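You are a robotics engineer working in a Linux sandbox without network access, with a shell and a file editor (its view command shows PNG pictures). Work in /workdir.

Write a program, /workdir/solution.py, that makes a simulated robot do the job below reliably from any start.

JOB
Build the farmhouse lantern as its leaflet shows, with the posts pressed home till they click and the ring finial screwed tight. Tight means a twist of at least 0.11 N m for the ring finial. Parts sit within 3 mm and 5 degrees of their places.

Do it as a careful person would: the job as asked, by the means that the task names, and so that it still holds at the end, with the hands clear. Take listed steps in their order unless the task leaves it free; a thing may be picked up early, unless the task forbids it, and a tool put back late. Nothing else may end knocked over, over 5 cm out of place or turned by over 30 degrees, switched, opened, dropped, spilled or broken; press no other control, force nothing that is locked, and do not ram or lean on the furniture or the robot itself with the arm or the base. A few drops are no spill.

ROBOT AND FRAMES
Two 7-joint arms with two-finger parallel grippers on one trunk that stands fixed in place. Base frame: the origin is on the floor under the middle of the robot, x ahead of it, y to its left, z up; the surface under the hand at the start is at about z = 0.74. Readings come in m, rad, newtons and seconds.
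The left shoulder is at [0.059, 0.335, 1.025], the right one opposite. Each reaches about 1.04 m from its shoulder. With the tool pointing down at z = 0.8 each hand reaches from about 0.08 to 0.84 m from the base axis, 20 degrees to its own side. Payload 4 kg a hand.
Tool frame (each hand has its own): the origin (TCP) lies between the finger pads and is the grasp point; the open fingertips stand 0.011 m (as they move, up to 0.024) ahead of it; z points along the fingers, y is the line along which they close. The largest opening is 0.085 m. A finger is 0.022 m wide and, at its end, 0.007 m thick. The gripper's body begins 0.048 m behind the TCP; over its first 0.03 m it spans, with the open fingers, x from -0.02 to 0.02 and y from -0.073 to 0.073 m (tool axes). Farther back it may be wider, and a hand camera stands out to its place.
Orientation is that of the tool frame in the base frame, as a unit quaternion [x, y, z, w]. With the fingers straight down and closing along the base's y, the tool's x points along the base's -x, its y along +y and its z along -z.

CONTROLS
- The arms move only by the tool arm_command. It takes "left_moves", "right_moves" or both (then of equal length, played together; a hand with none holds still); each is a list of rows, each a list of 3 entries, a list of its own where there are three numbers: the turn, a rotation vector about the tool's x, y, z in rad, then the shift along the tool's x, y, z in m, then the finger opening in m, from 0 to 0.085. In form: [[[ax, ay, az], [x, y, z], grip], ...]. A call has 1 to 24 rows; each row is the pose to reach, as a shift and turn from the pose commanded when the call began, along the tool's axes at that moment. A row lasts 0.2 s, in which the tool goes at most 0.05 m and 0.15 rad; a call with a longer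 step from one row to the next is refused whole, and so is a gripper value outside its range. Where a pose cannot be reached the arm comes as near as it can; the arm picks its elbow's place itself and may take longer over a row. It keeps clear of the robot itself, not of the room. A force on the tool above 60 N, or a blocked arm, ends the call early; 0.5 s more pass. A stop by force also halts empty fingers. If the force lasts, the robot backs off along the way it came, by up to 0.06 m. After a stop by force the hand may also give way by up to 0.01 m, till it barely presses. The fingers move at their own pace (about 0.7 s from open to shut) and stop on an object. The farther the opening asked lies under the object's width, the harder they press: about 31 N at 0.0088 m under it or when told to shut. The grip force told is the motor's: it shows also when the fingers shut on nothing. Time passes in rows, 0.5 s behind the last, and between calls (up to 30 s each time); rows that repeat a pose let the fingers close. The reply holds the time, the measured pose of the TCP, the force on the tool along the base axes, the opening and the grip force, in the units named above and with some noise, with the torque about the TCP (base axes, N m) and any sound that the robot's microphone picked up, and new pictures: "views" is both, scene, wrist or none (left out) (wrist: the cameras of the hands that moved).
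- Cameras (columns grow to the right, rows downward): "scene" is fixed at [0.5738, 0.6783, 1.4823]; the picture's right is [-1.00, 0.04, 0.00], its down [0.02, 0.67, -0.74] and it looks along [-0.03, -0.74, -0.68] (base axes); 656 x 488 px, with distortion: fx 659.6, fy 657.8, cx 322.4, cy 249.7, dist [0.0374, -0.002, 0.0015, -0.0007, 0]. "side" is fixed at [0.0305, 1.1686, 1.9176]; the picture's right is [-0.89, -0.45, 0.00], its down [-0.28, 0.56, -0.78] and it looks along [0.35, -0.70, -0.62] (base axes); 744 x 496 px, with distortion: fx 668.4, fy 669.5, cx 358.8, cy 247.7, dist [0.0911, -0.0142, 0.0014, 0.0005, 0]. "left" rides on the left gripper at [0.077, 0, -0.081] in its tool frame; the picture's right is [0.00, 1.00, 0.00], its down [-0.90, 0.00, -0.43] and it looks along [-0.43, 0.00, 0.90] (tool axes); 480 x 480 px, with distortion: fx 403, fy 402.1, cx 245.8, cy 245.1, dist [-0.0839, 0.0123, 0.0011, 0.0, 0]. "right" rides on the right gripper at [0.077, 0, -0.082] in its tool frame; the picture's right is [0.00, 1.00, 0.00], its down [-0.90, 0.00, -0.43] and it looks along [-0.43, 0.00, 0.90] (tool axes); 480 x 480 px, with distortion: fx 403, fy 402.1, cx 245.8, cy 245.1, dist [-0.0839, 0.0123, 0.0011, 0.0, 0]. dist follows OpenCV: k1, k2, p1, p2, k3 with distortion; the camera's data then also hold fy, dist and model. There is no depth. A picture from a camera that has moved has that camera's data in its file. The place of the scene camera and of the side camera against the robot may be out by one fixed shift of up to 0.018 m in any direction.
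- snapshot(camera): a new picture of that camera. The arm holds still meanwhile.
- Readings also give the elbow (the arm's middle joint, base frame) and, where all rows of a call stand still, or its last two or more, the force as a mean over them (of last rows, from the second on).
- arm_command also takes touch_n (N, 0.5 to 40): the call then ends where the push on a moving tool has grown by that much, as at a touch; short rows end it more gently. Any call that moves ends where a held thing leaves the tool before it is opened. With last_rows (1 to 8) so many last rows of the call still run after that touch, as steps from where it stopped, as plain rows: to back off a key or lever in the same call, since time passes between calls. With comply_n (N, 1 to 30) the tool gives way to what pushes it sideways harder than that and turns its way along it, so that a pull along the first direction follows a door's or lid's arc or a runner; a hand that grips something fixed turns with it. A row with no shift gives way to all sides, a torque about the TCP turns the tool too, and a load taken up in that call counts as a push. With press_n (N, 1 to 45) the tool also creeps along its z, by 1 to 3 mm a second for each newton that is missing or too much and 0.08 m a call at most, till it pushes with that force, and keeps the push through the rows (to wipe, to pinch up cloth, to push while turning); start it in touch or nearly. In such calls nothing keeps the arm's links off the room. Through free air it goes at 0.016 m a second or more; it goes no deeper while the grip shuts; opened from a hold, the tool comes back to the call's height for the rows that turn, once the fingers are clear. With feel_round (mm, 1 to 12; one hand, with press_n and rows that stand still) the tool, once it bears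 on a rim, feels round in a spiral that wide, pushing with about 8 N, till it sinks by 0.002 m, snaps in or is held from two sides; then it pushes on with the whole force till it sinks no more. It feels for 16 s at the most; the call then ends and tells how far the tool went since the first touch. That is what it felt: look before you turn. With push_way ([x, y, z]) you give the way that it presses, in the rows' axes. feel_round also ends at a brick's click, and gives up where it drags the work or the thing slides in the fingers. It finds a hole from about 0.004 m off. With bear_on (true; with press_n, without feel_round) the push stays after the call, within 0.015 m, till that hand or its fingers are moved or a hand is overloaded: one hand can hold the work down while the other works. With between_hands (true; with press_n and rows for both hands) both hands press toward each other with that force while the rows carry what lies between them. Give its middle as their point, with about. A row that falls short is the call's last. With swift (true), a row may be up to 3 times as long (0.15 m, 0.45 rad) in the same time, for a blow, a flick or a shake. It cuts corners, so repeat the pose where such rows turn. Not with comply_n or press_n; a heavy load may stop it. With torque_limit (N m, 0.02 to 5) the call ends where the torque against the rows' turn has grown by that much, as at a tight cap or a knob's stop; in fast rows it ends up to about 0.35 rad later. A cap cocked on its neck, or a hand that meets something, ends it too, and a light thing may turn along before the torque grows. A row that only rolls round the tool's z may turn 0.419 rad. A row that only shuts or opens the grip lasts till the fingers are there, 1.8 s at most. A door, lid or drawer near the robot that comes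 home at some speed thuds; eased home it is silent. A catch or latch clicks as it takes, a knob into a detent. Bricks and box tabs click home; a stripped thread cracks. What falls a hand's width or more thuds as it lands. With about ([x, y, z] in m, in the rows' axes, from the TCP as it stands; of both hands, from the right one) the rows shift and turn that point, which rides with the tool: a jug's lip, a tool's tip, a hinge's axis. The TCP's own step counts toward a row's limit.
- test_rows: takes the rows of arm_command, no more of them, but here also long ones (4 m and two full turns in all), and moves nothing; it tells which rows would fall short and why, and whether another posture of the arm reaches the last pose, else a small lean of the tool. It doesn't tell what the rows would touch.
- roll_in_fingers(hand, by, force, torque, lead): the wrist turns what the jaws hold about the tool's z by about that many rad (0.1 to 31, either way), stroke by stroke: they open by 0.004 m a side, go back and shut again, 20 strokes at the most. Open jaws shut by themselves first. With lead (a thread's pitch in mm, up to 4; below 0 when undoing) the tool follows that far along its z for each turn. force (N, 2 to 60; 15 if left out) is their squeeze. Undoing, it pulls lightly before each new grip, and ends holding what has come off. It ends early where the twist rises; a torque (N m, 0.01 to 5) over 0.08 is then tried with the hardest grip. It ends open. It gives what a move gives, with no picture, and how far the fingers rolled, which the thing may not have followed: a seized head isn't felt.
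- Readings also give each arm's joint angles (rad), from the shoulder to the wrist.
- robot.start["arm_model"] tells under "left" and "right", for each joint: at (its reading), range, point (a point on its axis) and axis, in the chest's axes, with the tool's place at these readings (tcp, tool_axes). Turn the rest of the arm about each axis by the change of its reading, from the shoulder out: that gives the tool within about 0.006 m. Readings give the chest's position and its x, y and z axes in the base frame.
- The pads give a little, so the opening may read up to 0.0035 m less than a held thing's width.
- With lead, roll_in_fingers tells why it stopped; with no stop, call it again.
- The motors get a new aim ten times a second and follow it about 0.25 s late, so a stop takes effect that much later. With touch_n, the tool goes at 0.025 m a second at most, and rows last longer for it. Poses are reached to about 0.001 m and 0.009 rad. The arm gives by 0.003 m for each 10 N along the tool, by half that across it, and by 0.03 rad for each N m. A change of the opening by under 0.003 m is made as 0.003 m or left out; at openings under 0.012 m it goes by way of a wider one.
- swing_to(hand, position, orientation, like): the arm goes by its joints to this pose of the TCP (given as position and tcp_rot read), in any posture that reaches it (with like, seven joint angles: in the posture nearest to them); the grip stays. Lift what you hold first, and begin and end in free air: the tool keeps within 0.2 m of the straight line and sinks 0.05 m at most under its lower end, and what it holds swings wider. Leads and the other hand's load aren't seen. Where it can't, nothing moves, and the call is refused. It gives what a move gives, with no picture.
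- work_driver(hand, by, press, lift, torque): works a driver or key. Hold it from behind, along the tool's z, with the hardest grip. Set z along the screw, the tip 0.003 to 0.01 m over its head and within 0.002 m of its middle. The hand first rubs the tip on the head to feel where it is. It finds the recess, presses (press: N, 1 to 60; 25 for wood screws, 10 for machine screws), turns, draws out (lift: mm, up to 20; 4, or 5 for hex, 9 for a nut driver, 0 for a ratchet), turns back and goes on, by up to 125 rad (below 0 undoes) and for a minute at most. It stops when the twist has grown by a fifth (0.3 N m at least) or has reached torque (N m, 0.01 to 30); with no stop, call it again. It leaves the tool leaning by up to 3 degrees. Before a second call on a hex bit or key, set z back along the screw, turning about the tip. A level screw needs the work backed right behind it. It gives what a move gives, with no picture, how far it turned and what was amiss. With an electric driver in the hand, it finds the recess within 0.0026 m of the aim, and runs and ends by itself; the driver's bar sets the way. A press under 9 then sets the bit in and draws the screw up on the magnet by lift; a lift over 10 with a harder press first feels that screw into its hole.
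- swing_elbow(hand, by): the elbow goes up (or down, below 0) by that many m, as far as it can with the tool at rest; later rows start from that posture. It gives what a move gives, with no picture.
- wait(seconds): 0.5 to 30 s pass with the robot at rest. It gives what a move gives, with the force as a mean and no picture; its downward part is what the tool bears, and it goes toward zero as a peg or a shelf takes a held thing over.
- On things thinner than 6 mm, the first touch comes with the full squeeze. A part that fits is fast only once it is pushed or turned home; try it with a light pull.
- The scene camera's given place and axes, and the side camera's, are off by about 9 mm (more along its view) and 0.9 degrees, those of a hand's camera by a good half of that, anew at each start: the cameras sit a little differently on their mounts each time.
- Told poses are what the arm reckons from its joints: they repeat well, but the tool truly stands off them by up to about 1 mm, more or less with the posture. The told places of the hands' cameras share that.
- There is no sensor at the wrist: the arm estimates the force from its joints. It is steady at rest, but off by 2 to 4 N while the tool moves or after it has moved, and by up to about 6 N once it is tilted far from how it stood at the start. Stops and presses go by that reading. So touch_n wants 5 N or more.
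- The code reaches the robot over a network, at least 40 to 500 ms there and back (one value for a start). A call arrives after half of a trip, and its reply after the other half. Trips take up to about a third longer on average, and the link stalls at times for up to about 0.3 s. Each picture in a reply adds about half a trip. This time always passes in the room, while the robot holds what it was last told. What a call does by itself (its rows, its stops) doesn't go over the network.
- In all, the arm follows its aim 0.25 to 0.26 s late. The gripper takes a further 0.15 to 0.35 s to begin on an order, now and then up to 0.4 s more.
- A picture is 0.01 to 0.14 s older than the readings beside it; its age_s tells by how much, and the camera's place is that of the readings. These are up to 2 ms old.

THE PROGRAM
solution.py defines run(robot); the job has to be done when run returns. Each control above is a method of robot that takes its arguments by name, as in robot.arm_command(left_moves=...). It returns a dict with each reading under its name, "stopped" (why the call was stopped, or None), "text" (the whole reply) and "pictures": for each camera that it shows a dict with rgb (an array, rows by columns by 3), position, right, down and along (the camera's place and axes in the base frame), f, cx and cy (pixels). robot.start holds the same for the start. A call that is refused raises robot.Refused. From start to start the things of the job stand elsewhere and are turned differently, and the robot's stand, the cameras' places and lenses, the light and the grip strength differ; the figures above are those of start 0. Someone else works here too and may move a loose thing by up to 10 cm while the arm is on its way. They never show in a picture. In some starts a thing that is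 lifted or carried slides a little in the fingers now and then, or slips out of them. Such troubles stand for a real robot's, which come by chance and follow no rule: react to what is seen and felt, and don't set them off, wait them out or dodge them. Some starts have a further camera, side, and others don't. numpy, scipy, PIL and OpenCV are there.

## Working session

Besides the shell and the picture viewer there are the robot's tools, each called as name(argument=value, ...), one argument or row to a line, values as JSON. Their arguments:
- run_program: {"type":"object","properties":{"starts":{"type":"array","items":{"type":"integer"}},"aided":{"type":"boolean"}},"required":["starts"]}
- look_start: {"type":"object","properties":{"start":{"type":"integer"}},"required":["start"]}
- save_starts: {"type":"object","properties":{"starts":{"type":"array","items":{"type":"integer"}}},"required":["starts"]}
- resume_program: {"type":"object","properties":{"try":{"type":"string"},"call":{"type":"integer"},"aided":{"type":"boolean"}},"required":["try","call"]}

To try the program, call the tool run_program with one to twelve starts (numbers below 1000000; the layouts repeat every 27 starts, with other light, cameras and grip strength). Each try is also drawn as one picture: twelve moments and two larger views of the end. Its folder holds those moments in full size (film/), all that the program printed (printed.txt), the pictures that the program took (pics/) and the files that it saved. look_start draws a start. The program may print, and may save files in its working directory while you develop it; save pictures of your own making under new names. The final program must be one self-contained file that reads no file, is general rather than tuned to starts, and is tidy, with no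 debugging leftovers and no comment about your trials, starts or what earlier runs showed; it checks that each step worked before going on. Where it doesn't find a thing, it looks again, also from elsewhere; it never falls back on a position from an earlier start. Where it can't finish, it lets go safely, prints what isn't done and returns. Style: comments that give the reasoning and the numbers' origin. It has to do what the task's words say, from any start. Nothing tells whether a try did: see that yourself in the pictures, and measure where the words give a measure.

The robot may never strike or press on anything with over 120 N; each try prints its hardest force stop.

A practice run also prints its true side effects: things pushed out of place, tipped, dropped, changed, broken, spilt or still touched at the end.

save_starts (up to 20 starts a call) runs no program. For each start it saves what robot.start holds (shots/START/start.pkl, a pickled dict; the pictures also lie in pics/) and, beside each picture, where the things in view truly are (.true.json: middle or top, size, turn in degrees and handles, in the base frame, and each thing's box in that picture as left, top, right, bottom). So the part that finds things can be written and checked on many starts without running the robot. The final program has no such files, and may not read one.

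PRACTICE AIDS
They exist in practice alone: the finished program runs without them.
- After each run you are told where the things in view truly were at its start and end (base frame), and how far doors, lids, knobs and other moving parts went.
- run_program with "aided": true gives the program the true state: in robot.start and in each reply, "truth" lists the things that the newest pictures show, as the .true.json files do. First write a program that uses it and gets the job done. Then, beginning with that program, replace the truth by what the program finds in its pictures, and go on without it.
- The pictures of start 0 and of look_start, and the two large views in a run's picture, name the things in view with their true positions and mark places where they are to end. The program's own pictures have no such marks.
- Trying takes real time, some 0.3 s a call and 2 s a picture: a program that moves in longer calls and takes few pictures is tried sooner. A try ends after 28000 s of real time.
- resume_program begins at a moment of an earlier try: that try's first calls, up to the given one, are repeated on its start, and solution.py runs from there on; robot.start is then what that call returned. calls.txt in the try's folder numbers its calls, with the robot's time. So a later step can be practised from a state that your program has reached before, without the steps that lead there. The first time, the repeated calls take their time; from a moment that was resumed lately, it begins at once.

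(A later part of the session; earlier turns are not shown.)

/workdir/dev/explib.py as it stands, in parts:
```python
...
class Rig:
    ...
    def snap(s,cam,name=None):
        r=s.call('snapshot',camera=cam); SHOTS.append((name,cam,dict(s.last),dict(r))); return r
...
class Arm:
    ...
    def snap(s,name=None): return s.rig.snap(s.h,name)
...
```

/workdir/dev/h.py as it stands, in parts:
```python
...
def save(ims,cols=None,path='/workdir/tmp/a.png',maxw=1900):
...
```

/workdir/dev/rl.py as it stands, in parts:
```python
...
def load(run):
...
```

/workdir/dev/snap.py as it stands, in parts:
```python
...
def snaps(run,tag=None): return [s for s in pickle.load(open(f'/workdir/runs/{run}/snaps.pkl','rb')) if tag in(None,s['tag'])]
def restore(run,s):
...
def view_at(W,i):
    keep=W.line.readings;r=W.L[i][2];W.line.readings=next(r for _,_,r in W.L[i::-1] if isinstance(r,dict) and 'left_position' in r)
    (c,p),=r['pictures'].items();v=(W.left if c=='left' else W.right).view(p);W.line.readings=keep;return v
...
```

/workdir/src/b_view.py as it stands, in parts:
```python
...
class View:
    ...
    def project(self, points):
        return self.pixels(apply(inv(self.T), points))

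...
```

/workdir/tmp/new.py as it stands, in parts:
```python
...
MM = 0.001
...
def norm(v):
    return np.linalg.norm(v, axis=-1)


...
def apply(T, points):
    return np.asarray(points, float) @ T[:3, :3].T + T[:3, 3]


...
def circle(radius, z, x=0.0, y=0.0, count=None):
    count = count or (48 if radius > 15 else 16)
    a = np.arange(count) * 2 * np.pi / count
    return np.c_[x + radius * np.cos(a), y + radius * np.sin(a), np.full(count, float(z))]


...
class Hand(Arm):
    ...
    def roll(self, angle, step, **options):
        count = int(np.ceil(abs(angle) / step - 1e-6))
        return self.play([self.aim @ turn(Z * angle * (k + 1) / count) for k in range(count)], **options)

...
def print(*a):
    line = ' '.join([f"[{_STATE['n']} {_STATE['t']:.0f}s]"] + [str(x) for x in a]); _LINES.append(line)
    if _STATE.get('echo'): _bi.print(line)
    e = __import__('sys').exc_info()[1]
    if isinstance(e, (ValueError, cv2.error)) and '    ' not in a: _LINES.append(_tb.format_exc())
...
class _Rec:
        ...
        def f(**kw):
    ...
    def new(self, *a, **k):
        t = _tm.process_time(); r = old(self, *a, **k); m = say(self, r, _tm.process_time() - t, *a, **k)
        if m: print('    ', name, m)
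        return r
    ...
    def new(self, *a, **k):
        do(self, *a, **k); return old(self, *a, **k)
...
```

```bash
cd /workdir; for r in runs/033_*; do echo == $r; grep -v "     \|done:" $r/log.txt | grep "^\[" | cut -c1-170; cat $r/printed.txt | tail -3 | cut -c1-200; done; ls runs/033_start280
```

```text
== runs/033_start270
[689 1549s] The lantern is built.
mishaps 1 | [689 1549s] The lantern is built.
== runs/033_start273
[676 1489s] The lantern is built.
mishaps 1 | [676 1489s] The lantern is built.
== runs/033_start276
[674 1238s] The lantern is built.
mishaps 1 | [674 1238s] The lantern is built.
== runs/033_start278
[118 356s] wreath: the wreath is no longer where it was
[766 1698s] The lantern is built.
mishaps 2 | [766 1698s] The lantern is built.
== runs/033_start279
[432 868s] top frame: stopped in row 4 (right hand): the held thing left the tool; the commanded pose is now the measured one
[748 1569s] The lantern is built.
mishaps 2 | [748 1569s] The lantern is built.
== runs/033_start280
[707 1421s] The lantern is built.
mishaps 1 | [707 1421s] The lantern is built.
== runs/033_start283
[481 971s] roof: stopped (right hand): the held thing left the tool; the commanded pose is now the measured one
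[741 1566s] The lantern is built.
mishaps 2 | [741 1566s] The lantern is built.
== runs/033_start284
[45 128s] candle holder: the candle holder is no longer where it was
[726 1488s] The lantern is built.
mishaps 2 | [726 1488s] The lantern is built.
== runs/033_start287
[312 627s] pressing post 4 home: stopped in row 4 (right hand): the held thing left the tool; the commanded pose is now the measured one
[718 1480s] The lantern is built.
mishaps 2 | [718 1480s] The lantern is built.
== runs/033_start289
[667 1560s] The lantern is built.
mishaps 1 | [667 1560s] The lantern is built.
== runs/033_start292
[730 1388s] The lantern is built.
mishaps 1 | [730 1388s] The lantern is built.
== runs/033_start296
[710 1544s] The lantern is built.
mishaps 1 | [710 1544s] The lantern is built.
calls.txt
film
film.png
log.pkl
log.txt
pics
printed.txt
snaps.pkl
solution.py
```

View /workdir/runs/033_start280/film.png

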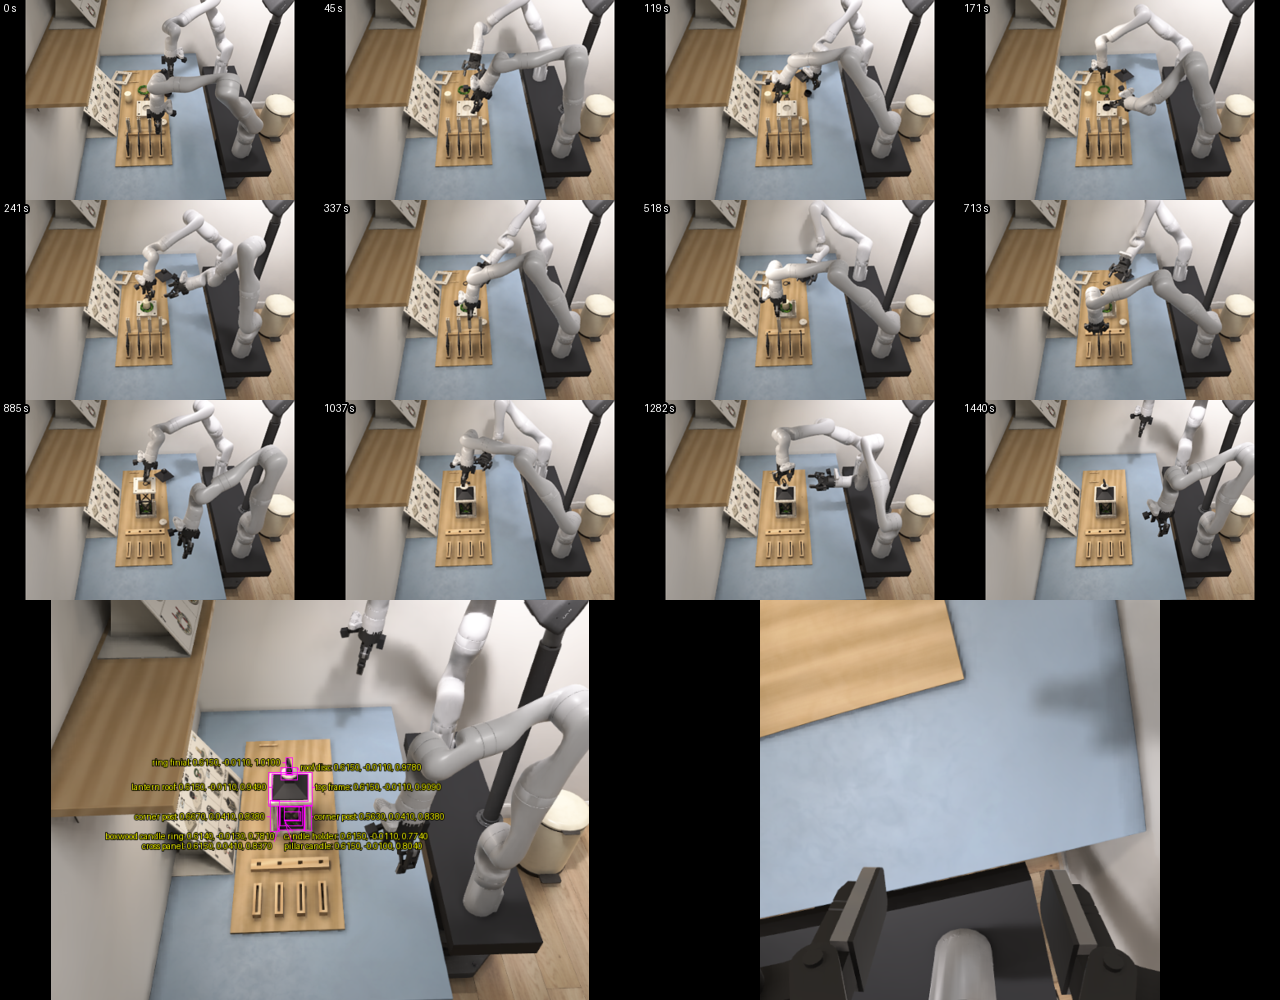

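```bash
cd /workdir && grep -n "done:\|base \[\|follow\|calibrate\|stopped" runs/033_start280/log.txt | cut -c1-190 | sed -n 1,150p | awk '{ if ($0 ~ /done:|follow|calibrate|stopped/) print; else { match($0,/base \[[^]]*\]/); print substr($0,1,45) " " substr($0,RSTART,RLENGTH) } }' | head -120
```

```text
2:[31 84s]      calibrate 0.98  yaw 0.01
13:[31 84s] done: finding the parts
20:[48 141s]      gauge_held candle holder ag base [-0.   -0.3  -0.01 -0.4 ]
22:[52 146s]      gauge_held candle holder ag base [-0.01 -0.11 -0.23  0.35]
24:[54 152s]      arm_command right stopped in row 12 (right hand): the force on the t  F [-0.5, 0.2, 2.6]
26:[56 152s]      gauge_held candle holder ag base [ 0.01 -0.04  0.13 -0.16]
28:[60 156s]      gauge_free candle holder Tr base [ 0.01  0.16 -0.1   0.25]
29:[60 156s] done: candle holder
36:[74 181s]      gauge_held wreath agree 0.8 base [-0.02 -0.07  0.29 -0.17]
38:[78 186s]      gauge_held wreath agree 0.8 base [ 0.01 -0.02 -0.25  0.24]
41:[82 191s]      gauge_held wreath agree 0.8 base [-0.    0.18  0.07 -0.22]
43:[86 196s]      gauge_free wreath True agre base [0.01 0.16 0.06 0.03]
44:[86 196s] done: wreath
45:[86 196s] done: centring the wreath
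52:[102 224s]      gauge_held candle agree 0. base [-0.03  0.05 -0.88 -0.44]
54:[106 229s]      gauge_held candle agree 0. base [ 0.02 -0.16  0.82  0.07]
56:[108 236s]      arm_command right stopped in row 13 (right hand): the force on the t  F [-0.7, 0.1, 0.1]
58:[110 236s]      gauge_held candle agree 0. base [-0.01 -0.02 -0.2   0.2 ]
60:[114 240s]      gauge_free candle True agr base [-0.    0.21  0.16  0.05]
61:[114 240s] done: candle
70:[149 313s] done: making room round the base
77:[166 340s]      gauge_held post agree 0.86 base [ 0.06 -0.08 -0.1  -0.7 ]
79:[170 347s]      gauge_held post agree 0.88 base [-0.   -0.14  0.09  0.06]
81:[172 354s]      arm_command left stopped in row 13 (left hand): the force on the to  F [1.3, 1.2, 3.3]
83:[174 354s]      gauge_held post agree 0.87 base [ 0.02 -0.18 -0.25  0.45]
85:[178 361s]      gauge_free post True agree base [-0.07  0.15  0.46  0.42]
86:[178 361s] done: post 1
88:[182 370s]      arm_command left stopped in row 9 (left hand): the force on the too  F [0.4, -0.5, 3.5]
91:[184 374s] done: pressing post 1 home
98:[199 396s]      gauge_held post agree 0.85 base [-0.12 -1.08  2.8   1.87]
99:[199 396s]      follow_lantern True  0.3s
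100:[199 396s]      gauge_held post agree 0.8 base [-0.05  0.01 -0.07 -0.13]
102:[203 404s]      gauge_held post agree 0.8 base [-0.05  0.04  0.11 -0.3 ]
104:[205 412s]      arm_command left stopped in row 14 (left hand): the force on the to  F [0.1, -1.0, 3.0]
106:[207 412s]      gauge_held post agree 0.8 base [ 0.01 -0.23 -0.    0.55]
108:[211 418s]      gauge_free post True agre base [ 0.    0.01 -0.03 -0.06]
109:[211 418s] done: post 2
111:[221 442s]      arm_command right stopped in row 8 (right hand): the force on the to  F [-0.4, -0.9, 2.0]
114:[223 446s] done: pressing post 2 home
121:[242 480s]      gauge_held post agree 0.8 base [ 0.08  0.02 -0.13 -0.28]
123:[246 485s]      gauge_held post agree 0.9 base [-0.05  0.2  -0.18 -0.05]
125:[248 490s]      arm_command left stopped in row 11 (left hand): the force on the to  F [0.1, -0.5, 3.0]
127:[250 490s]      gauge_held post agree 0.8 base [0.04 0.04 0.19 0.11]
129:[254 497s]      gauge_free post True agre base [ 0.04 -0.04  0.28 -0.  ]
130:[254 497s] done: post 3
132:[258 506s]      arm_command left stopped in row 9 (left hand): the force on the too  F [0.2, 0.7, 3.5]
135:[260 510s] done: pressing post 3 home
142:[275 533s]      gauge_held post agree 0.9 base [-0.03 -0.15 -0.21 -0.2 ]
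144:[279 537s]      gauge_held post agree 0.9 base [-0.05  0.12  0.22  0.12]
146:[281 543s]      arm_command left stopped in row 13 (left hand): the force on the to  F [2.2, -0.1, 2.0]
148:[283 543s]      gauge_held post agree 0.9 base [ 0.01 -0.13 -0.18  0.27]
150:[287 548s]      gauge_free post True agre base [ 0.04 -0.18  0.14 -0.48]
151:[287 548s] done: post 4
153:[291 558s]      arm_command left stopped in row 8 (left hand): the force on the too  F [-0.1, -0.3, 2.3]
156:[293 562s] done: pressing post 4 home
163:[313 604s]      gauge_held panel agree 0. base [ 0.11 -0.11 -1.07 -0.56]
165:[317 609s]      gauge_held panel agree 0. base [-0.05  0.28  0.    0.47]
167:[319 619s]      arm_command left stopped in row 20 (left hand): the force on the to  F [0.6, 0.1, 2.1]
169:[321 619s]      gauge_held panel agree 0. base [-0.14  0.3  -0.06  0.82]
171:[325 628s]      gauge_free panel True agr base [ 0.04 -0.22  0.04 -0.15]
172:[325 628s] done: panel 1
179:[343 668s]      gauge_held panel agree 0. base [ 0.03 -0.24  1.52 -0.33]
181:[347 674s]      gauge_held panel agree 0. base [-0.05  0.23 -0.51 -0.01]
183:[349 688s]      arm_command left stopped in row 19 (left hand): the force on the to  F [-0.6, 0.3, 2.9]
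185:[351 688s]      gauge_held panel agree 0. base [ 0.03 -0.22 -0.27  0.34]
187:[355 696s]      gauge_free panel True agr base [ 0.01  0.15  0.24 -0.24]
188:[355 696s] done: panel 2
195:[372 731s]      gauge_held panel agree 0. base [-0.01  0.37  0.04 -0.02]
197:[376 737s]      gauge_held panel agree 0. base [-0.07 -0.35 -0.13 -0.61]
199:[378 747s]      arm_command left stopped in row 16 (left hand): the force on the to  F [1.1, -1.0, 3.4]
201:[380 747s]      gauge_held panel agree 0. base [ 0.13  0.17 -0.07  0.86]
203:[384 752s]      gauge_free panel True agr base [-0.06  0.04  0.16  0.22]
204:[384 752s] done: panel 3
211:[402 788s]      gauge_held panel agree 0. base [ 0.03  0.87  0.4  -0.55]
213:[406 795s]      gauge_held panel agree 0. base [-0.03 -0.38  0.22  0.15]
215:[408 809s]      arm_command left stopped in row 20 (left hand): the force on the to  F [0.0, -1.8, 1.9]
217:[410 809s]      gauge_held panel agree 0. base [-0.    0.05 -0.11 -0.05]
219:[414 816s]      gauge_free panel True agr base [ 0.05 -0.13 -0.06  0.04]
220:[414 816s] done: panel 4
228:[449 894s]      gauge_held top frame agre base [-0.02 -0.67 -0.02 -0.21]
230:[453 900s]      gauge_held top frame agre base [-0.03  0.25 -0.25  0.24]
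232:[455 906s]      arm_command right stopped in row 13 (right hand): the force on the t  F [-1.6, -0.8, 0.2]
234:[457 906s]      gauge_held top frame agre base [ 0.01 -0.06  0.11 -0.38]
236:[461 911s]      gauge_free top frame True base [-0.01  0.22  0.11  0.5 ]
237:[461 911s] done: top frame
244:[475 935s]      gauge_held roof agree 0.8 base [ 0.01 -0.43 -0.09  0.07]
246:[479 944s]      gauge_held roof agree 0.8 base [ 0.02  0.26  0.18 -0.28]
248:[481 953s]      arm_command right stopped in row 11 (right hand): the force on the t  F [-0.3, 0.7, 0.4]
250:[483 953s]      gauge_held roof agree 0.9 base [-0.01  0.01 -0.09  0.18]
252:[487 959s]      gauge_free roof True agre base [-0.01 -0.13  0.1  -0.01]
253:[487 959s] done: roof
260:[510 1012s]      gauge_held disc agree 0. base [ 0.07  0.09 -0.03  0.13]
262:[514 1020s]      gauge_held disc agree 0. base [ 0.05  0.32 -0.11 -0.07]
264:[516 1029s]      arm_command left stopped in row 13 (left hand): the force on the to  F [0.4, 0.8, 3.1]
266:[518 1029s]      gauge_held disc agree 0. base [ 0.03 -0.23 -0.01  0.15]
268:[522 1037s]      gauge_free disc True agr base [0.05 0.01 0.16 0.3 ]
269:[522 1037s] done: disc
277:[557 1097s]      gauge_held ring finial a base [-0.11  0.63  1.07 -1.5 ]
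279:[561 1106s]      gauge_held ring finial a base [-0.03  0.39 -0.17  0.22]
281:[563 1117s]      arm_command right stopped in row 7 (right hand): the force on the to  F [0.5, 1.5, 0.1]
283:[565 1117s]      gauge_held ring finial a base [ 0.03  0.04 -0.27 -0.01]
285:[569 1127s]      gauge_free ring finial T base [-0.05  0.47  0.34  0.14]
289:[587 1177s]      gauge_free ring finial T base [-0.   -0.92 -1.54  0.42]
296:[599 1203s]      gauge_free ring finial T base [ 0.12 -0.61  0.21  0.31]
303:[611 1228s]      gauge_free ring finial T base [-0.17  0.41 -0.46 -0.12]
310:[623 1253s]      gauge_free ring finial T base [ 0.05 -0.2  -0.13  0.14]
313:[630 1267s]      gauge_free ring finial T base [-0.02  0.07 -0.15  0.21]
316:[637 1282s]      gauge_free ring finial T base [-0.09  0.07  0.03 -0.47]
319:[644 1296s]      gauge_free ring finial T base [ 0.03 -0.33 -0.28  0.02]
322:[651 1311s]      gauge_free ring finial T base [-0.08  0.12  0.37  0.94]
325:[658 1325s]      gauge_free ring finial T base [ 0.1  -0.25 -0.36 -0.75]
328:[665 1339s]      gauge_free ring finial T base [ 0.05  0.09  0.57 -0.3 ]
331:[672 1353s]      gauge_free ring finial T base [-0.14 -0.16  0.17  0.04]
345:[691 1388s]      gauge_free ring finial T base [ 0.1   0.11 -0.1   0.33]
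348:[696 1403s]      arm_command right stopped in row 7 (right hand): the torque grew by   F [-0.4, -1.0, 2.3]
356:[706 1417s]      gauge_free ring finial T base [-0.08 -0.36 -0.34  0.82]
357:[707 1421s] done: ring finial
```

```bash
cd /workdir && sed -n 86,101p runs/033_start280/log.txt | cut -c1-230; python3 - <<'E'
import pickle,numpy as np
S=pickle.load(open('runs/033_start280/snaps.pkl','rb'))
print(S[0].keys())
last=None
for s in S:
    try:
        b=s['parts'][s['base']]
    except Exception as e: continue
    T=[x for x in (b if isinstance(b,(list,tuple)) else b.values()) if hasattr(x,'shape') and x.shape==(4,4)][0]
    p=np.round(T[:3,3]*1000,1)
    if last is None or np.abs(p-last).max()>0.9: print(s['n'],s['tag'],p); last=p
E
```

```text
[178 361s] done: post 1
[181 367s]      reach_in left lean 3 cam 0 at [0.67 0.04 0.93]
[182 370s]      arm_command left stopped in row 9 (left hand): the force on the too  F [0.4, -0.5, 3.5]
[183 372s]      arm_command left  ['heard: snap'] F [-1.1, 1.1, 25.6]
[183 372s]      press 26 at [672.2  36.6 926.7] F [-1.1  1.1 25.6] M [ 0.02  0.17 -0.13]
[184 374s] done: pressing post 1 home
[187 380s]      approach left take lean 14 cam -1 at [0.72 0.18 0.88] | leave lean 14 cam -0 at [ 0.66 -0.07  0.89]
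[187 380s]      viewpoint right lean 55 cam 40 at [ 0.54 -0.16  0.96] 0.6s
[189 382s]      refine_askew post edges 0.88 colour [0.77 0.99] moved [-0.07  0.02  0.38 -0.57 -0.33  0.25] 
[191 385s]      refine_askew post edges 0.91 colour [0.73 0.91] moved [ 0.03 -0.02  0.17  0.43  0.3  -0.1 ] 
[193 388s]      refine_askew post edges 0.92 colour [0.73 0.8 ] moved [-0.01  0.04  0.09 -0.3  -0.52  0.32] 
[195 392s]      take width 20.0 in hand [ 0.   -0.24  0.   -0.1   0.    0.13]
[199 396s]      gauge_held post agree 0.85 lantern 0.55 slid [ 0.19 -0.13 -0.03 -0.    0.09 -0.61] base [-0.12 -1.08  2.8   1.87] 2.0s
[199 396s]      follow_lantern True  0.3s
[199 396s]      gauge_held post agree 0.88 lantern 0.98 slid [ 0.16  0.02  0.11  0.15  0.07 -0.74] base [-0.05  0.01 -0.07 -0.13] 1.9s
[199 396s]      align feet [-4.93 -4.27 48.67] turn [ 0.11 -0.06 -0.09] 
dict_keys(['tag', 'n', 'board', 'wary', 'base', 'part', 'more', 'parts', 'seat', 'mounts', 'orders'])
31 fetch [609.8 -14.8 772.6]
199 held [614.4 -10.8 772.5]
317 held [613.9 -11.7 771.4]
325 free [614.5 -11.7 772.7]
347 held [614.1 -10.2 772.2]
406 held [615.3 -10.3 772.2]
453 held [614.2 -10.3 772.1]
561 held [615.1  -9.1 771.4]
599 free [615.1 -10.7 772.2]
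658 free [614.6 -11.  773.2]
672 free [614.5 -10.8 772.2]
```

```bash
cd /workdir && python3 - <<'E'
import pickle,numpy as np
np.set_printoptions(precision=1,suppress=True,linewidth=200)
L=pickle.load(open('runs/033_start280/log.pkl','rb'))
for i in range(172,200):
    n,kw,r=L[i]
    k={a:b for a,b in kw.items() if 'moves' not in a and a not in('position','orientation','like')}
    if isinstance(r,str): print(i,n,r);continue
    h='left' if 'left_moves' in kw else 'right' if 'right_moves' in kw else kw.get('hand') or kw.get('camera')
    print(i,n,h,k,'t',round(r['t'],1),'P',np.array(r[h+'_position'])*1000,'F',r[h+'_force'],'op',r[h+'_opening'],len(kw.get(h+'_moves',[])))
E
ls runs/033_start280/pics | sed -n 1,400p | tr '\n' ' ' | cut -c1-2500; sed -n 172,200p runs/033_start280/calls.txt | cut -c1-150
```

```text
172 arm_command left {'touch_n': 6} t 354.2 P [660.7  36.5 889.4] F [1.3, 1.2, 3.3] op 0.02 14
000_left.json 000_left.png 000_right.json 000_right.png 000_scene.json 000_scene.png 000_side.json 000_side.png 005_right.json 005_right.png 008_right.json 008_right.png 015_left.json 015_left.png 021_right.json 021_right.png 028_right.json 028_right.png 033_left.json 033_left.png 043_left.json 043_left.png 052_right.json 052_right.png 055_right.json 055_right.png 057_right.json 057_right.png 063_right.json 063_right.png 064_left.json 064_left.png 068_right.json 068_right.png 069_left.json 069_left.png 073_right.json 073_right.png 074_left.json 074_left.png 077_right.json 077_right.png 078_left.json 078_left.png 084_right.json 084_right.png 087_right.json 087_right.png 089_right.json 089_right.png 094_right.json 094_right.png 095_left.json 095_left.png 098_right.json 098_right.png 099_left.json 099_left.png 103_right.json 103_right.png 104_left.json 104_left.png 107_right.json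 107_right.png 108_left.json 108_left.png 115_right.json 115_right.png 118_right.json 118_right.png 120_right.json 120_right.png 125_right.json 125_right.png 126_left.json 126_left.png 130_right.json 130_right.png 131_left.json 131_left.png 134_right.json 134_right.png 135_left.json 135_left.png 139_right.json 139_right.png 140_left.json 140_left.png 148_right.json 148_right.png 153_right.json 153_right.png 160_right.json 160_right.png 165_right.json 165_right.png 167_right.json 167_right.png 169_right.json 169_right.png 179_right.json 179_right.png 187_left.json 187_left.png 189_left.json 189_left.png 191_left.json 191_left.png 197_left.json 197_left.png 198_right.json 198_right.png 201_left.json 201_left.png 202_right.json 202_right.png 205_left.json 205_left.png 207_right.json 207_right.png 210_left.json 210_left.png 211_right.json 211_right.png 223_left.json 223_left.png 225_left.json 225_left.png 227_left.json 227_left.png 233_left.json 233_left.png 234_right.json 234_right.png 237_left.json 237_left.png 238_right.json 238_right.png 241_left.json 241_left.png 242_right.json 242_right.png 246_left.json 246_left.png 247_right.json 247_right.png 271_left.json 271_left.png 273_left.json 273_left.png 275_left.json 275_left.png 279_left.json 279_left.png 280_right.json 280_right.png 283_left.json 283_left.png 284_right.json 284_right.png 288_left.json 288_left.png 289_right.json 289_right.png 292_left.json 292_left.png 293_right.json 293_right.png 305_left.json 305_left.png 307_left.json 307_left.png 309_left.json 309_left.png 314_left.json 314_left.png 315_right.json 315_right.png 318
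172 354.2 s arm_command
173 354.5 s snapshot
174 354.8 s snapshot
175 358.3 s arm_command
176 361.1 s arm_command
177 361.3 s snapshot
178 361.7 s snapshot
179 363.4 s arm_command
180 364.4 s arm_command
181 367.1 s arm_command
182 369.7 s arm_command
183 372.1 s arm_command
184 374.3 s arm_command
185 375.6 s arm_command
186 377.1 s arm_command
187 379.7 s swing_to
188 382.4 s swing_to
189 382.6 s snapshot
190 385.3 s arm_command
191 385.6 s snapshot
192 388.3 s arm_command
193 388.5 s snapshot
194 390.1 s arm_command
195 392.0 s arm_command
196 394.0 s swing_to
197 396.2 s swing_to
198 396.4 s snapshot
199 396.7 s snapshot
200 402.3 s arm_commandTraceback (most recent call last):
  File "<stdin>", line 9, in <module>
KeyError: 't'
```

```bash
cd /workdir && python3 - <<'E'
import pickle,numpy as np
np.set_printoptions(precision=1,suppress=True,linewidth=200)
L=pickle.load(open('runs/033_start280/log.pkl','rb'))
for i in range(175,200):
    n,kw,r=L[i]
    k={a:b for a,b in kw.items() if 'moves' not in a and a not in('position','orientation','like')}
    if isinstance(r,str) or 't' not in r: print(i,n,kw);continue
    h='left' if 'left_moves' in kw else 'right' if 'right_moves' in kw else kw.get('hand') or kw.get('camera')
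    print(i,n,h,k,'t',round(r['t'],1),'P',np.array(r[h+'_position'])*1000,'F',r[h+'_force'],'op',r[h+'_opening'],len(kw.get(h+'_moves',[])))
E
python3 - <<'E'
from PIL import Image
import glob
d='/workdir/runs/033_start280/pics/'
fs=sorted(glob.glob(d+'1[5-9]?_*.png'))
print([f.split('/')[-1] for f in fs])
E
```

```text
175 arm_command left {} t 358.3 P [660.9  36.3 888.3] F [1.2, 1.1, 2.4] op 0.0403 1
176 arm_command left {} t 361.1 P [660.4  36.9 967.7] F [1.0, 0.9, 1.6] op 0.0403 10
177 snapshot {'camera': 'left'}
178 snapshot {'camera': 'right'}
179 arm_command left {} t 363.4 P [660.6  36.7 967.1] F [0.9, 1.2, 1.9] op 0.0125 1
180 arm_command left {} t 364.4 P [669.9  38.4 971. ] F [0.9, 0.6, 1.9] op 0.0125 1
181 arm_command left {'touch_n': 6} t 367.1 P [669.9  37.7 930.1] F [0.6, 0.5, 3.3] op 0.0125 10
182 arm_command left {'touch_n': 6} t 369.7 P [670.5  37.4 928.6] F [0.4, -0.5, 3.5] op 0.0125 17
183 arm_command left {'press_n': 26, 'push_way': [-0.05396439013763898, 0.003943105760371887, 0.998535075254763]} t 372.1 P [672.2  36.6 926.7] F [-1.1, 1.1, 25.6] op 0.0135 8
184 arm_command left {} t 374.3 P [670.8  37.  951.9] F [0.4, 0.9, 1.9] op 0.0117 5
185 arm_command left {} t 375.6 P [669.9  37.2 967.8] F [-0.6, 0.5, 0.8] op 0.0117 2
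186 arm_command left {} t 377.1 P [669.9  37.2 967.7] F [-0.6, 0.4, 0.8] op 0.0395 1
187 swing_to left {'hand': 'left'} t 379.7 P [699.  176.  956.7] F [1.4, -1.8, 2.6] op 0.0395 0
188 swing_to right {'hand': 'right'} t 382.4 P [ 544.5 -164.5  964. ] F [0.5, 0.7, 0.4] op 0.0853 0
189 snapshot {'camera': 'left'}
190 arm_command left {'touch_n': 8} t 385.3 P [708.5 174.5 919.1] F [0.6, -0.3, 4.7] op 0.0395 8
191 snapshot {'camera': 'left'}
192 arm_command left {'touch_n': 8} t 388.3 P [718.5 174.3 878.8] F [2.3, 0.8, 3.9] op 0.0395 9
193 snapshot {'camera': 'left'}
194 arm_command left {} t 390.1 P [718.3 174.4 879.6] F [2.3, 0.9, 4.1] op 0.02 1
195 arm_command left {} t 392.0 P [718.6 174.1 920.9] F [2.4, 0.3, -0.2] op 0.02 5
196 swing_to left {'hand': 'left'} t 394.0 P [ 673.7   66.  1128. ] F [0.0, 0.6, 1.8] op 0.02 0
197 swing_to left {'hand': 'left'} t 396.2 P [660.4 -66.8 936. ] F [1.6, 0.3, 3.5] op 0.02 0
198 snapshot {'camera': 'left'}
199 snapshot {'camera': 'right'}
['153_right.png', '160_right.png', '165_right.png', '167_right.png', '169_right.png', '179_right.png', '187_left.png', '189_left.png', '191_left.png', '197_left.png', '198_right.png']
```

```bash
cd /workdir && python3 - <<'E'
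import pickle,numpy as np,glob,json
from PIL import Image,ImageDraw
L=pickle.load(open('runs/033_start280/log.pkl','rb'))
d='runs/033_start280/pics/'
fs=[f for f in sorted(glob.glob(d+'*.png'),key=lambda f:int(f.split('/')[-1].split('_')[0])) if not f.split('/')[-1].startswith('000')]
snaps=[i for i,(n,kw,r) in enumerate(L) if n=='snapshot']
print(len(fs),len(snaps))
m=dict(zip(snaps,fs))
ids=[177,178,189,191,198,199]
W=Image.new('RGB',(1440,960))
for k,i in enumerate(ids):
    im=Image.open(m[i]).convert('RGB');ImageDraw.Draw(im).text((5,5),f'{i} {m[i][-14:]}',fill='red');W.paste(im,(480*(k%3),480*(k//3)))
W.save('tmp/v.png')
E
```

```text
205 205
```

View /workdir/tmp/v.png

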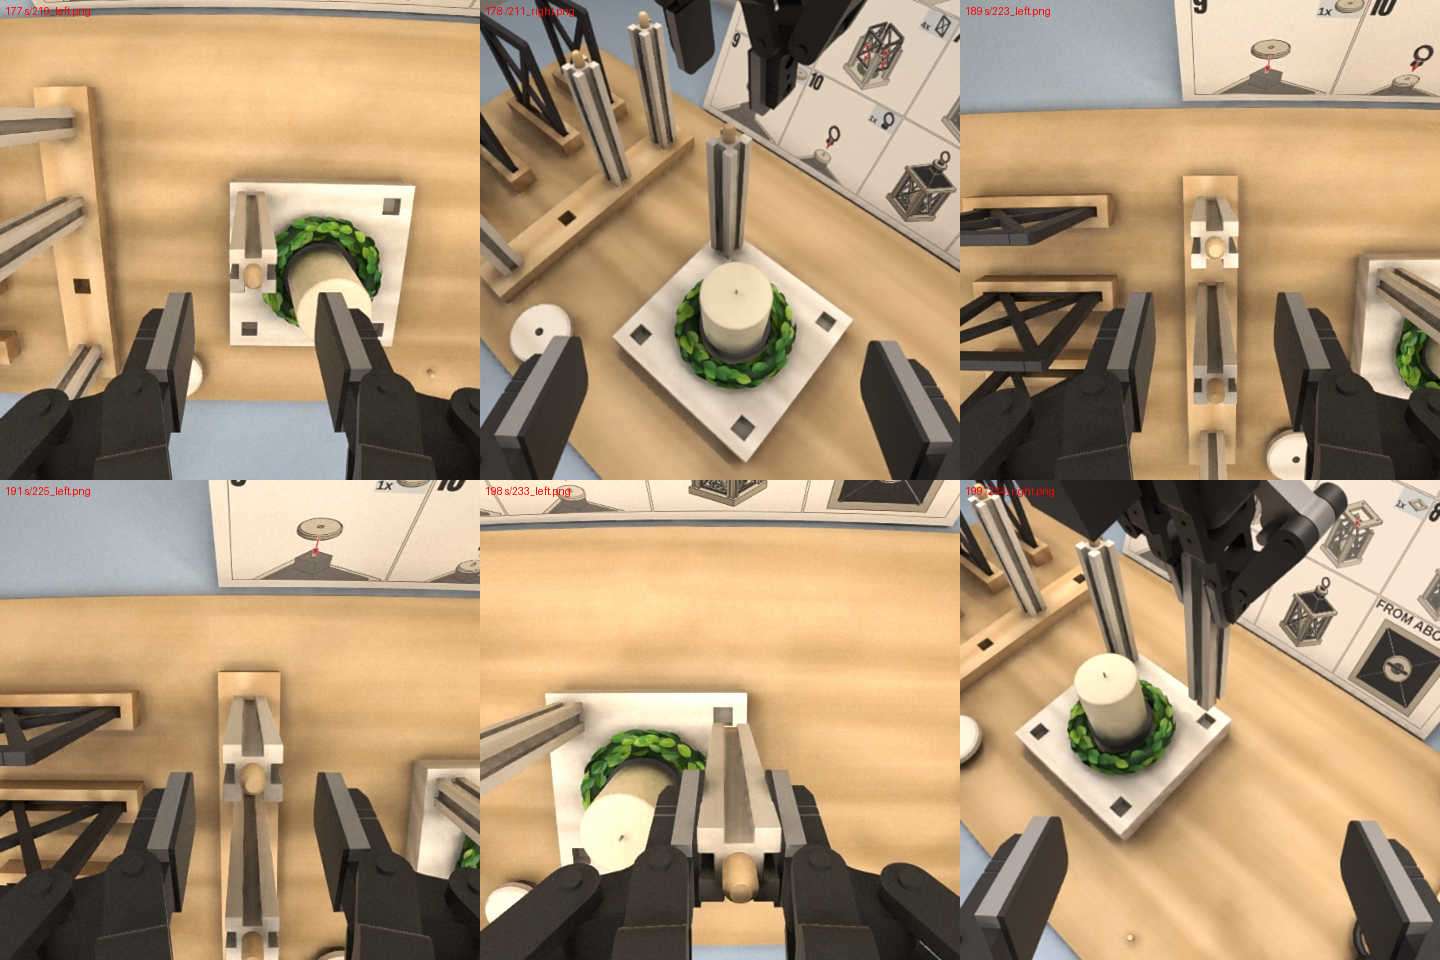

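```bash
cd /workdir && cat dev/snap.py | head -50; sed -n 1,70p src/b_view.py
```

```text
exec(open('/workdir/dev/h.py').read())
sys.path.insert(0,'/workdir/dev')
import rl,functools
KINDS={k.name:k for k in (BASE,HOLDER,WREATH,CANDLE,POST,PANEL,FRAME,ROOF,DISC,FINIAL)}
class Done(BaseException): pass
@functools.lru_cache(1)
def tape(run): return rl.load(run)
def snaps(run,tag=None): return [s for s in pickle.load(open(f'/workdir/runs/{run}/snaps.pkl','rb')) if tag in(None,s['tag'])]
def restore(run,s):
    L=tape(run);W=Builder(Still(L[0][2]));sc=W.scene
    W.line.readings=next(r for _,_,r in L[s['n']::-1] if isinstance(r,dict) and 'left_position' in r)
    for h,m,o in zip(W.hands,s['mounts'],s['orders']): h.mount,h.order=m,o;h.note_aim(None)
    sc.board,sc.wary=s['board'],s['wary'];sc.parts=[Part(KINDS[k],T.copy()) for k,_,T,_ in s['parts']];sc.base=sc.parts[s['base']]
    for p,(_,host,_,w) in zip(sc.parts,s['parts']):
        p.width=w;p.host=host and {'base':sc.base,'left':W.left,'right':W.right}[host]
        if p.host in W.hands: p.host.load=p
    for p in sc.fitted():
        under={ROOF:FRAME,DISC:ROOF,FINIAL:ROOF,WREATH:HOLDER,CANDLE:HOLDER}.get(p.kind);p.anchor=sc.fitted(under)[0] if under else sc.base
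        p.place=inv(p.anchor.T)@p.T;p.place[:2,3]=np.round(p.place[:2,3]/0.052)*0.052
    W.seat=s['seat'] and Seat(KINDS[s['seat'][0]],sc.parts[s['seat'][1]],s['seat'][2])
    W.part=None if s['part'] is None else sc.parts[s['part']];W.L=L
    return W
def view_at(W,i):
    keep=W.line.readings;r=W.L[i][2];W.line.readings=next(r for _,_,r in W.L[i::-1] if isinstance(r,dict) and 'left_position' in r)
    (c,p),=r['pictures'].items();v=(W.left if c=='left' else W.right).view(p);W.line.readings=keep;return v
def truth_at(W,i):
    t=W.L[i][2].get('truth',[]);return t['things'] if isinstance(t,dict) else t


# ------------------------------------------------------------------------------------------
# Pictures, and fitting shapes to their edges
# ------------------------------------------------------------------------------------------

class Unknown:
    """A pose to be estimated, with its prior spread about and along its own axes."""

    def __init__(self, T, turn_sigma, shift_sigma):
        self.T = self.prior = np.array(T, float)
        self.sigma = np.r_[np.broadcast_to(turn_sigma, 3), np.broadcast_to(shift_sigma, 3)]


class Inverse:
    """The inverse of an Unknown, as a link in a chain of poses."""

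    def __init__(self, of):
        self.of = of

    @property
    def T(self):
        return inv(self.of.T)


def product(chain):
    T = np.eye(4)
    for link in chain:
        T = T @ (link if isinstance(link, np.ndarray) else link.T)
    return T


def backwards(chain):
    return [inv(k) if isinstance(k, np.ndarray) else k.of if isinstance(k, Inverse) else Inverse(k) for k in chain[::-1]]


def slopes(chain, points, gains, unknowns):
    """How gains . (chain @ points) changes with small turns and shifts of the unknowns."""
    rows = np.zeros((len(points), 6 * len(unknowns)))
    for k, link in enumerate(chain):
        inverted = isinstance(link, Inverse)
        for column, unknown in enumerate(unknowns):
            if unknown is (link.of if inverted else link):
                cut = k if inverted else k + 1
                local = gains @ product(chain[:cut])[:3, :3]
                moved = np.c_[np.cross(apply(product(chain[cut:]), points), local), local]
                rows[:, 6 * column:6 * column + 6] += -moved if inverted else moved
    return rows


def sample(image, pixels):
    """Bilinear look-up for any array of pixel places."""
    flat = pixels.reshape(-1, 2).astype(np.float32)
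    padded = np.pad(flat, ((0, -len(flat) % 1024), (0, 0))).reshape(-1, 1024, 2)
    values = cv2.remap(image, padded, None, cv2.INTER_LINEAR, borderMode=cv2.BORDER_REPLICATE)
    return values.reshape((-1,) + image.shape[2:])[:len(flat)].reshape(pixels.shape[:-1] + image.shape[2:])


class View:
    """One picture. chain is the camera's pose as a product of known and unknown poses; screens
    are the bodies of the robot as they stood when it was taken."""

    def __init__(self, picture, chain, screens=()):
        self.picture, self.chain, self.screens = picture, list(chain), list(screens)
        self.focal = np.array([picture["f"], picture.get("fy", picture["f"])])
        self.centre = np.array([picture["cx"], picture["cy"]])
        self.dist = np.asarray(picture.get("dist", np.zeros(5)), float)
        self.size = np.array(picture["rgb"].shape[1::-1])

    @cached_property
```

```bash
cd /workdir && sed -n 70,110p src/b_view.py; cat > tmp/q1.py <<'E'
exec(open('/workdir/dev/snap.py').read())
run='033_start280'
S=snaps(run)
s0=[s for s in S if s['n']<=178][-1]; s1=[s for s in S if s['n']>=203][0]
W=restore(run,s0);W1=restore(run,s1)
ims=[]
for i in (178,189,191,193):
    v=view_at(W,i);im=np.ascontiguousarray(cv2.resize(v.picture['rgb'],None,fx=2,fy=2))
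    for T,c in ((W.scene.base.T,(255,0,0)),(W1.scene.base.T,(0,0,255))):
        P=apply(T,np.array([(65,65,0),(65,-65,0),(-65,-65,0),(-65,65,0)])*MM)
        for a,b in zip(P,np.roll(P,1,0)):
            px=v.project(np.linspace(a,b,30)); px=px[0] if isinstance(px,tuple) else px
            for p in px: cv2.circle(im,tuple(int(x) for x in (p+.5)*2),1,c,-1)
    ims.append(im)
cv2.imwrite('tmp/v.png',np.hstack([ims[0][300:960,200:800],ims[1][300:960,660:],ims[2][300:960,660:],ims[3][300:960,660:]])[...,::-1])
E
OMP_NUM_THREADS=1 python3 tmp/q1.py
```

```text
    @cached_property
    def image(self):
        return cv2.GaussianBlur(self.picture["rgb"].astype(np.float32), (0, 0), 0.6)

    @cached_property
    def colours(self):
        return colours(self.image)

    @property
    def T(self):
        return product(self.chain)

    def pixels(self, points):
        """Camera frame to pixels, by OpenCV's lens model. What is behind or far aside lands far out."""
        p = np.clip(points[..., :2] / np.maximum(points[..., 2:], 1e-3), -1.5, 1.5)
        x, y = p[..., 0], p[..., 1]
        k1, k2, p1, p2, k3 = self.dist
        r2 = x * x + y * y
        radial = 1 + r2 * (k1 + r2 * (k2 + r2 * k3))
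        bent = np.stack([x * radial + 2 * p1 * x * y + p2 * (r2 + 2 * x * x),
                         y * radial + p1 * (r2 + 2 * y * y) + 2 * p2 * x * y], -1)
        return bent * self.focal + self.centre

    def project(self, points):
        return self.pixels(apply(inv(self.T), points))

    def inside(self, pixels, border=3):
        return ((pixels > border) & (pixels < self.size - 1 - border)).all(-1)

    def on_plane(self, pixels, z):
        """The points at height z that these pixels look at."""
        K = np.array([[self.focal[0], 0, self.centre[0]], [0, self.focal[1], self.centre[1]], [0, 0, 1]])
        flat = cv2.undistortPoints(np.asarray(pixels, float).reshape(-1, 1, 2), K, self.dist)[:, 0]
        T = self.T
        rays = np.c_[flat, np.ones(len(flat))] @ T[:3, :3].T
        return T[:3, 3] + rays * ((z - T[2, 3]) / np.minimum(rays[:, 2], -1e-3))[:, None]

    def hidden(self, points, bodies):
        """Which of these points (base frame) lie behind the robot or one of the bodies."""
        eye = self.T[:3, 3]
        hidden = np.zeros(len(points), bool)
```

View /workdir/tmp/v.png

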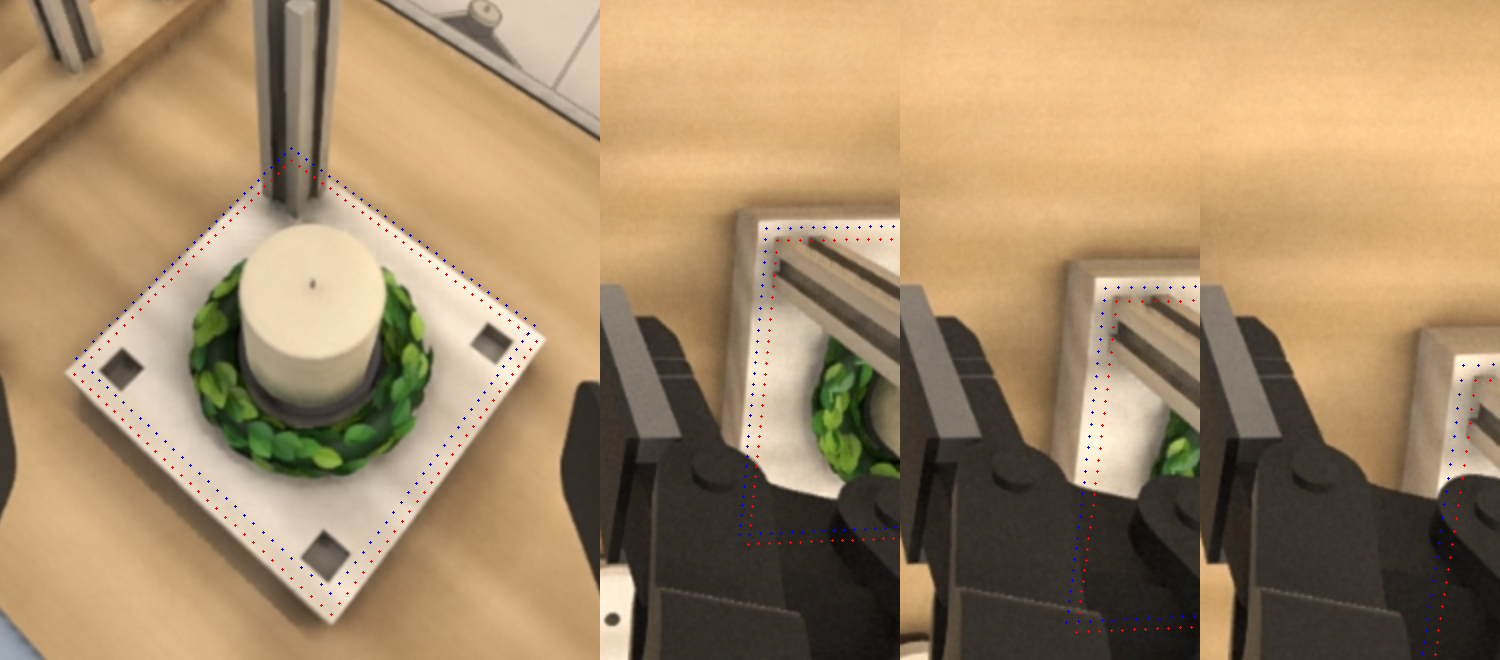

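```bash
cd /workdir && python3 - <<'E'
import pickle,numpy as np,glob,re
np.set_printoptions(precision=1,suppress=True)
n=0
for f in sorted(glob.glob('runs/0*/snaps.pkl')):
    try: S=pickle.load(open(f,'rb'))
    except Exception as e: continue
    n+=1
    last=None
    log=[l for l in open(f.replace('snaps.pkl','log.txt')) if 'done:' in l]
    for s in S:
        if s['base'] is None: continue
        T=s['parts'][s['base']][2]; p=T[:3,3]*1000; y=np.degrees(np.arctan2(T[1,0],T[0,0]))
        if last is not None and np.linalg.norm((p-last)[:2])>2.6:
            prev=[l for l in log if int(re.match(r'\[(\d+)',l).group(1))<=s['n']]
            print(f.split('/')[1],ln,'->',s['n'],s['tag'],p-last,'yaw %.1f'%(y-ly),prev[-1].strip()[-30:] if prev else '')
        last=p;ly=y;ln=s['n']
print(n)
E
```

```text
021_start111 392 -> 399 fetch [-5.8  2.   2.6] yaw -1.4 1s] done: pressing post 4 home
025_start141 124 -> 130 held [-0.8  2.6  0.6] yaw 0.1 ne: making room round the base
025_start141 138 -> 145 fetch [ 1.1 -2.8 -0.7] yaw -0.0 ne: making room round the base
025_start141 158 -> 164 held [-1.   3.2  1. ] yaw 0.1 ne: making room round the base
025_start141 211 -> 217 held [-2.   2.1 -0.2] yaw 0.1 4s] done: pressing post 1 home
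025_start141 272 -> 279 fetch [ 1.2 -3.9 -1.1] yaw -0.4 1s] done: pressing post 3 home
025_start141 294 -> 300 held [-1.9  4.6 -0.1] yaw 0.1 1s] done: pressing post 3 home
025_start141 329 -> 335 held [ 3.4 -2.1 -1. ] yaw -0.5 1s] done: pressing post 4 home
025_start141 358 -> 364 held [-3.8 -0.4 -1.1] yaw 0.1 [344 744s] done: panel 1
025_start141 434 -> 434 held [ 4.  -1.2 -1.5] yaw 0.2 [419 900s] done: panel 3
025_start141 467 -> 467 held [-4.7 -4.1 -0.3] yaw -0.8 [449 980s] done: panel 4
025_start141 526 -> 532 held [ 0.5  2.9 -0.2] yaw 0.3 [508 1098s] done: roof
025_start141 568 -> 568 held [-1.1 -5.   0.6] yaw -0.8 [540 1176s] done: disc
027_start162 490 -> 501 free [-1.1 -2.4  1.9] yaw 0.2 [449 988s] done: disc
027_start171 476 -> 488 free [ 0.3 -2.7  0.9] yaw -0.0 [435 883s] done: disc
030_start250 302 -> 302 held [ 0.4 -3.3 -0.4] yaw -1.6 1s] done: pressing post 2 home
033_start280 199 -> 199 held [ 4.8  3.9 -0.2] yaw 0.2 4s] done: pressing post 1 home
033_start287 578 -> 582 held [ 2.8 -2.6 -0.3] yaw -0.9 [542 1130s] done: disc
83
```

```bash
cd /workdir && cat dev/s61.py | head -40; grep -h "swing_to" runs/033_*/log.txt | cut -c1-200 | head -30
```

```text
exec(open('/workdir/dev/snap.py').read())
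rows=pickle.load(open('/workdir/tmp/swings2.pkl','rb'))
W=Builder(Still(tape('030_start241')[0][2]))
def dev(r):
    h=W.left if r['h']=='left' else W.right
    p=h.forward(np.linspace(r['q0'],r['q1'],30))[1][:,:3,3];ch=p[-1]-p[0]
    return norm(p-p[0]-np.clip((p-p[0])@ch/(ch@ch+1e-9),0,1)[:,None]*ch).max(),min(p[0,2],p[-1,2])-p[:,2].min()
for r in rows: r['dev'],r['sink']=dev(r)
c=[r for r in rows if r['chain'] and not r['stopped']]
for lo in np.arange(0,0.17,0.01):
    s=[r for r in c if lo<=r['dev']<lo+0.01];print(f"{lo:.2f} n {len(s)} flips {sum(r['flip'] for r in s)} >0.25: {sum(r['ex']>0.25 for r in s)} >0.5: {sum(r['ex']>0.5 for r in s)} (flips {sum(r['ex']>0.5 and r['flip'] for r in s)}) all swings {sum(lo<=r['dev']<lo+0.01 for r in rows)}")
np.set_printoptions(precision=1,floatmode='fixed')
for r in [r for r in c if r['ex']>0.5 and r['dev']<0.08][:14]: print(f"{r['ex']:.1f} dev {r['dev']:.3f} sink {r['sink']:.3f}",r['h'],r['q0'],r['q1']-r['q0'],r['run'],r['i'])
[536 962s]      swing_to right False posture off [-0.13  0.02 -0.18 -0.01  0.04  0.11  0.07] pose [ 0.19 -0.08  0.28 -0.41 -0.56  0.85]
[555 1097s]      swing_to right False posture off [-0.1   0.01 -0.13 -0.    0.03  0.04  0.08] pose [ 0.04  0.19 -0.27 -0.34  0.01 -0.11]
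[481 971s]      swing_to right stopped (right hand): the held thing left the tool  F [0.9, 8.8, 5.7]
[602 1247s]      swing_to right False posture off [-0.18  0.03 -0.24 -0.01  0.04  0.11  0.13] pose [-0.25  0.2  -0.04 -0.39  0.22  0.12]
[627 1312s]      swing_to left True posture off [-0.33  0.01 -0.32 -0.01  0.02  0.01 -0.02] pose [-0.27  0.15 -0.12  0.36  0.37  0.22]
[576 1190s]      swing_to right False posture off [-0.05  0.   -0.06  0.    0.02  0.04  0.02] pose [-0.13  0.09  0.17  0.42 -0.17 -0.89]
[57 179s]      swing_to left True posture off [-0.27  0.01 -0.26 -0.01  0.    0.01 -0.01] pose [ 0.02  0.1  -0.1  -0.45 -0.48 -0.24]
[556 1291s]      swing_to right False posture off [-0.08 -0.04 -0.1   0.01  0.03 -0.08  0.01] pose [ 0.15 -0.06  0.17 -0.09 -0.03  0.47]
[590 1100s]      swing_to right False posture off [-0.08  0.01 -0.11 -0.    0.02  0.05  0.07] pose [ 0.03  0.14 -0.19  0.01 -0.03  0.45]
[574 1229s]      swing_to right False posture off [-0.1   0.01 -0.13 -0.01  0.03  0.06  0.08] pose [ 0.06 -0.01 -0.1  -0.49  0.36 -0.07]
```

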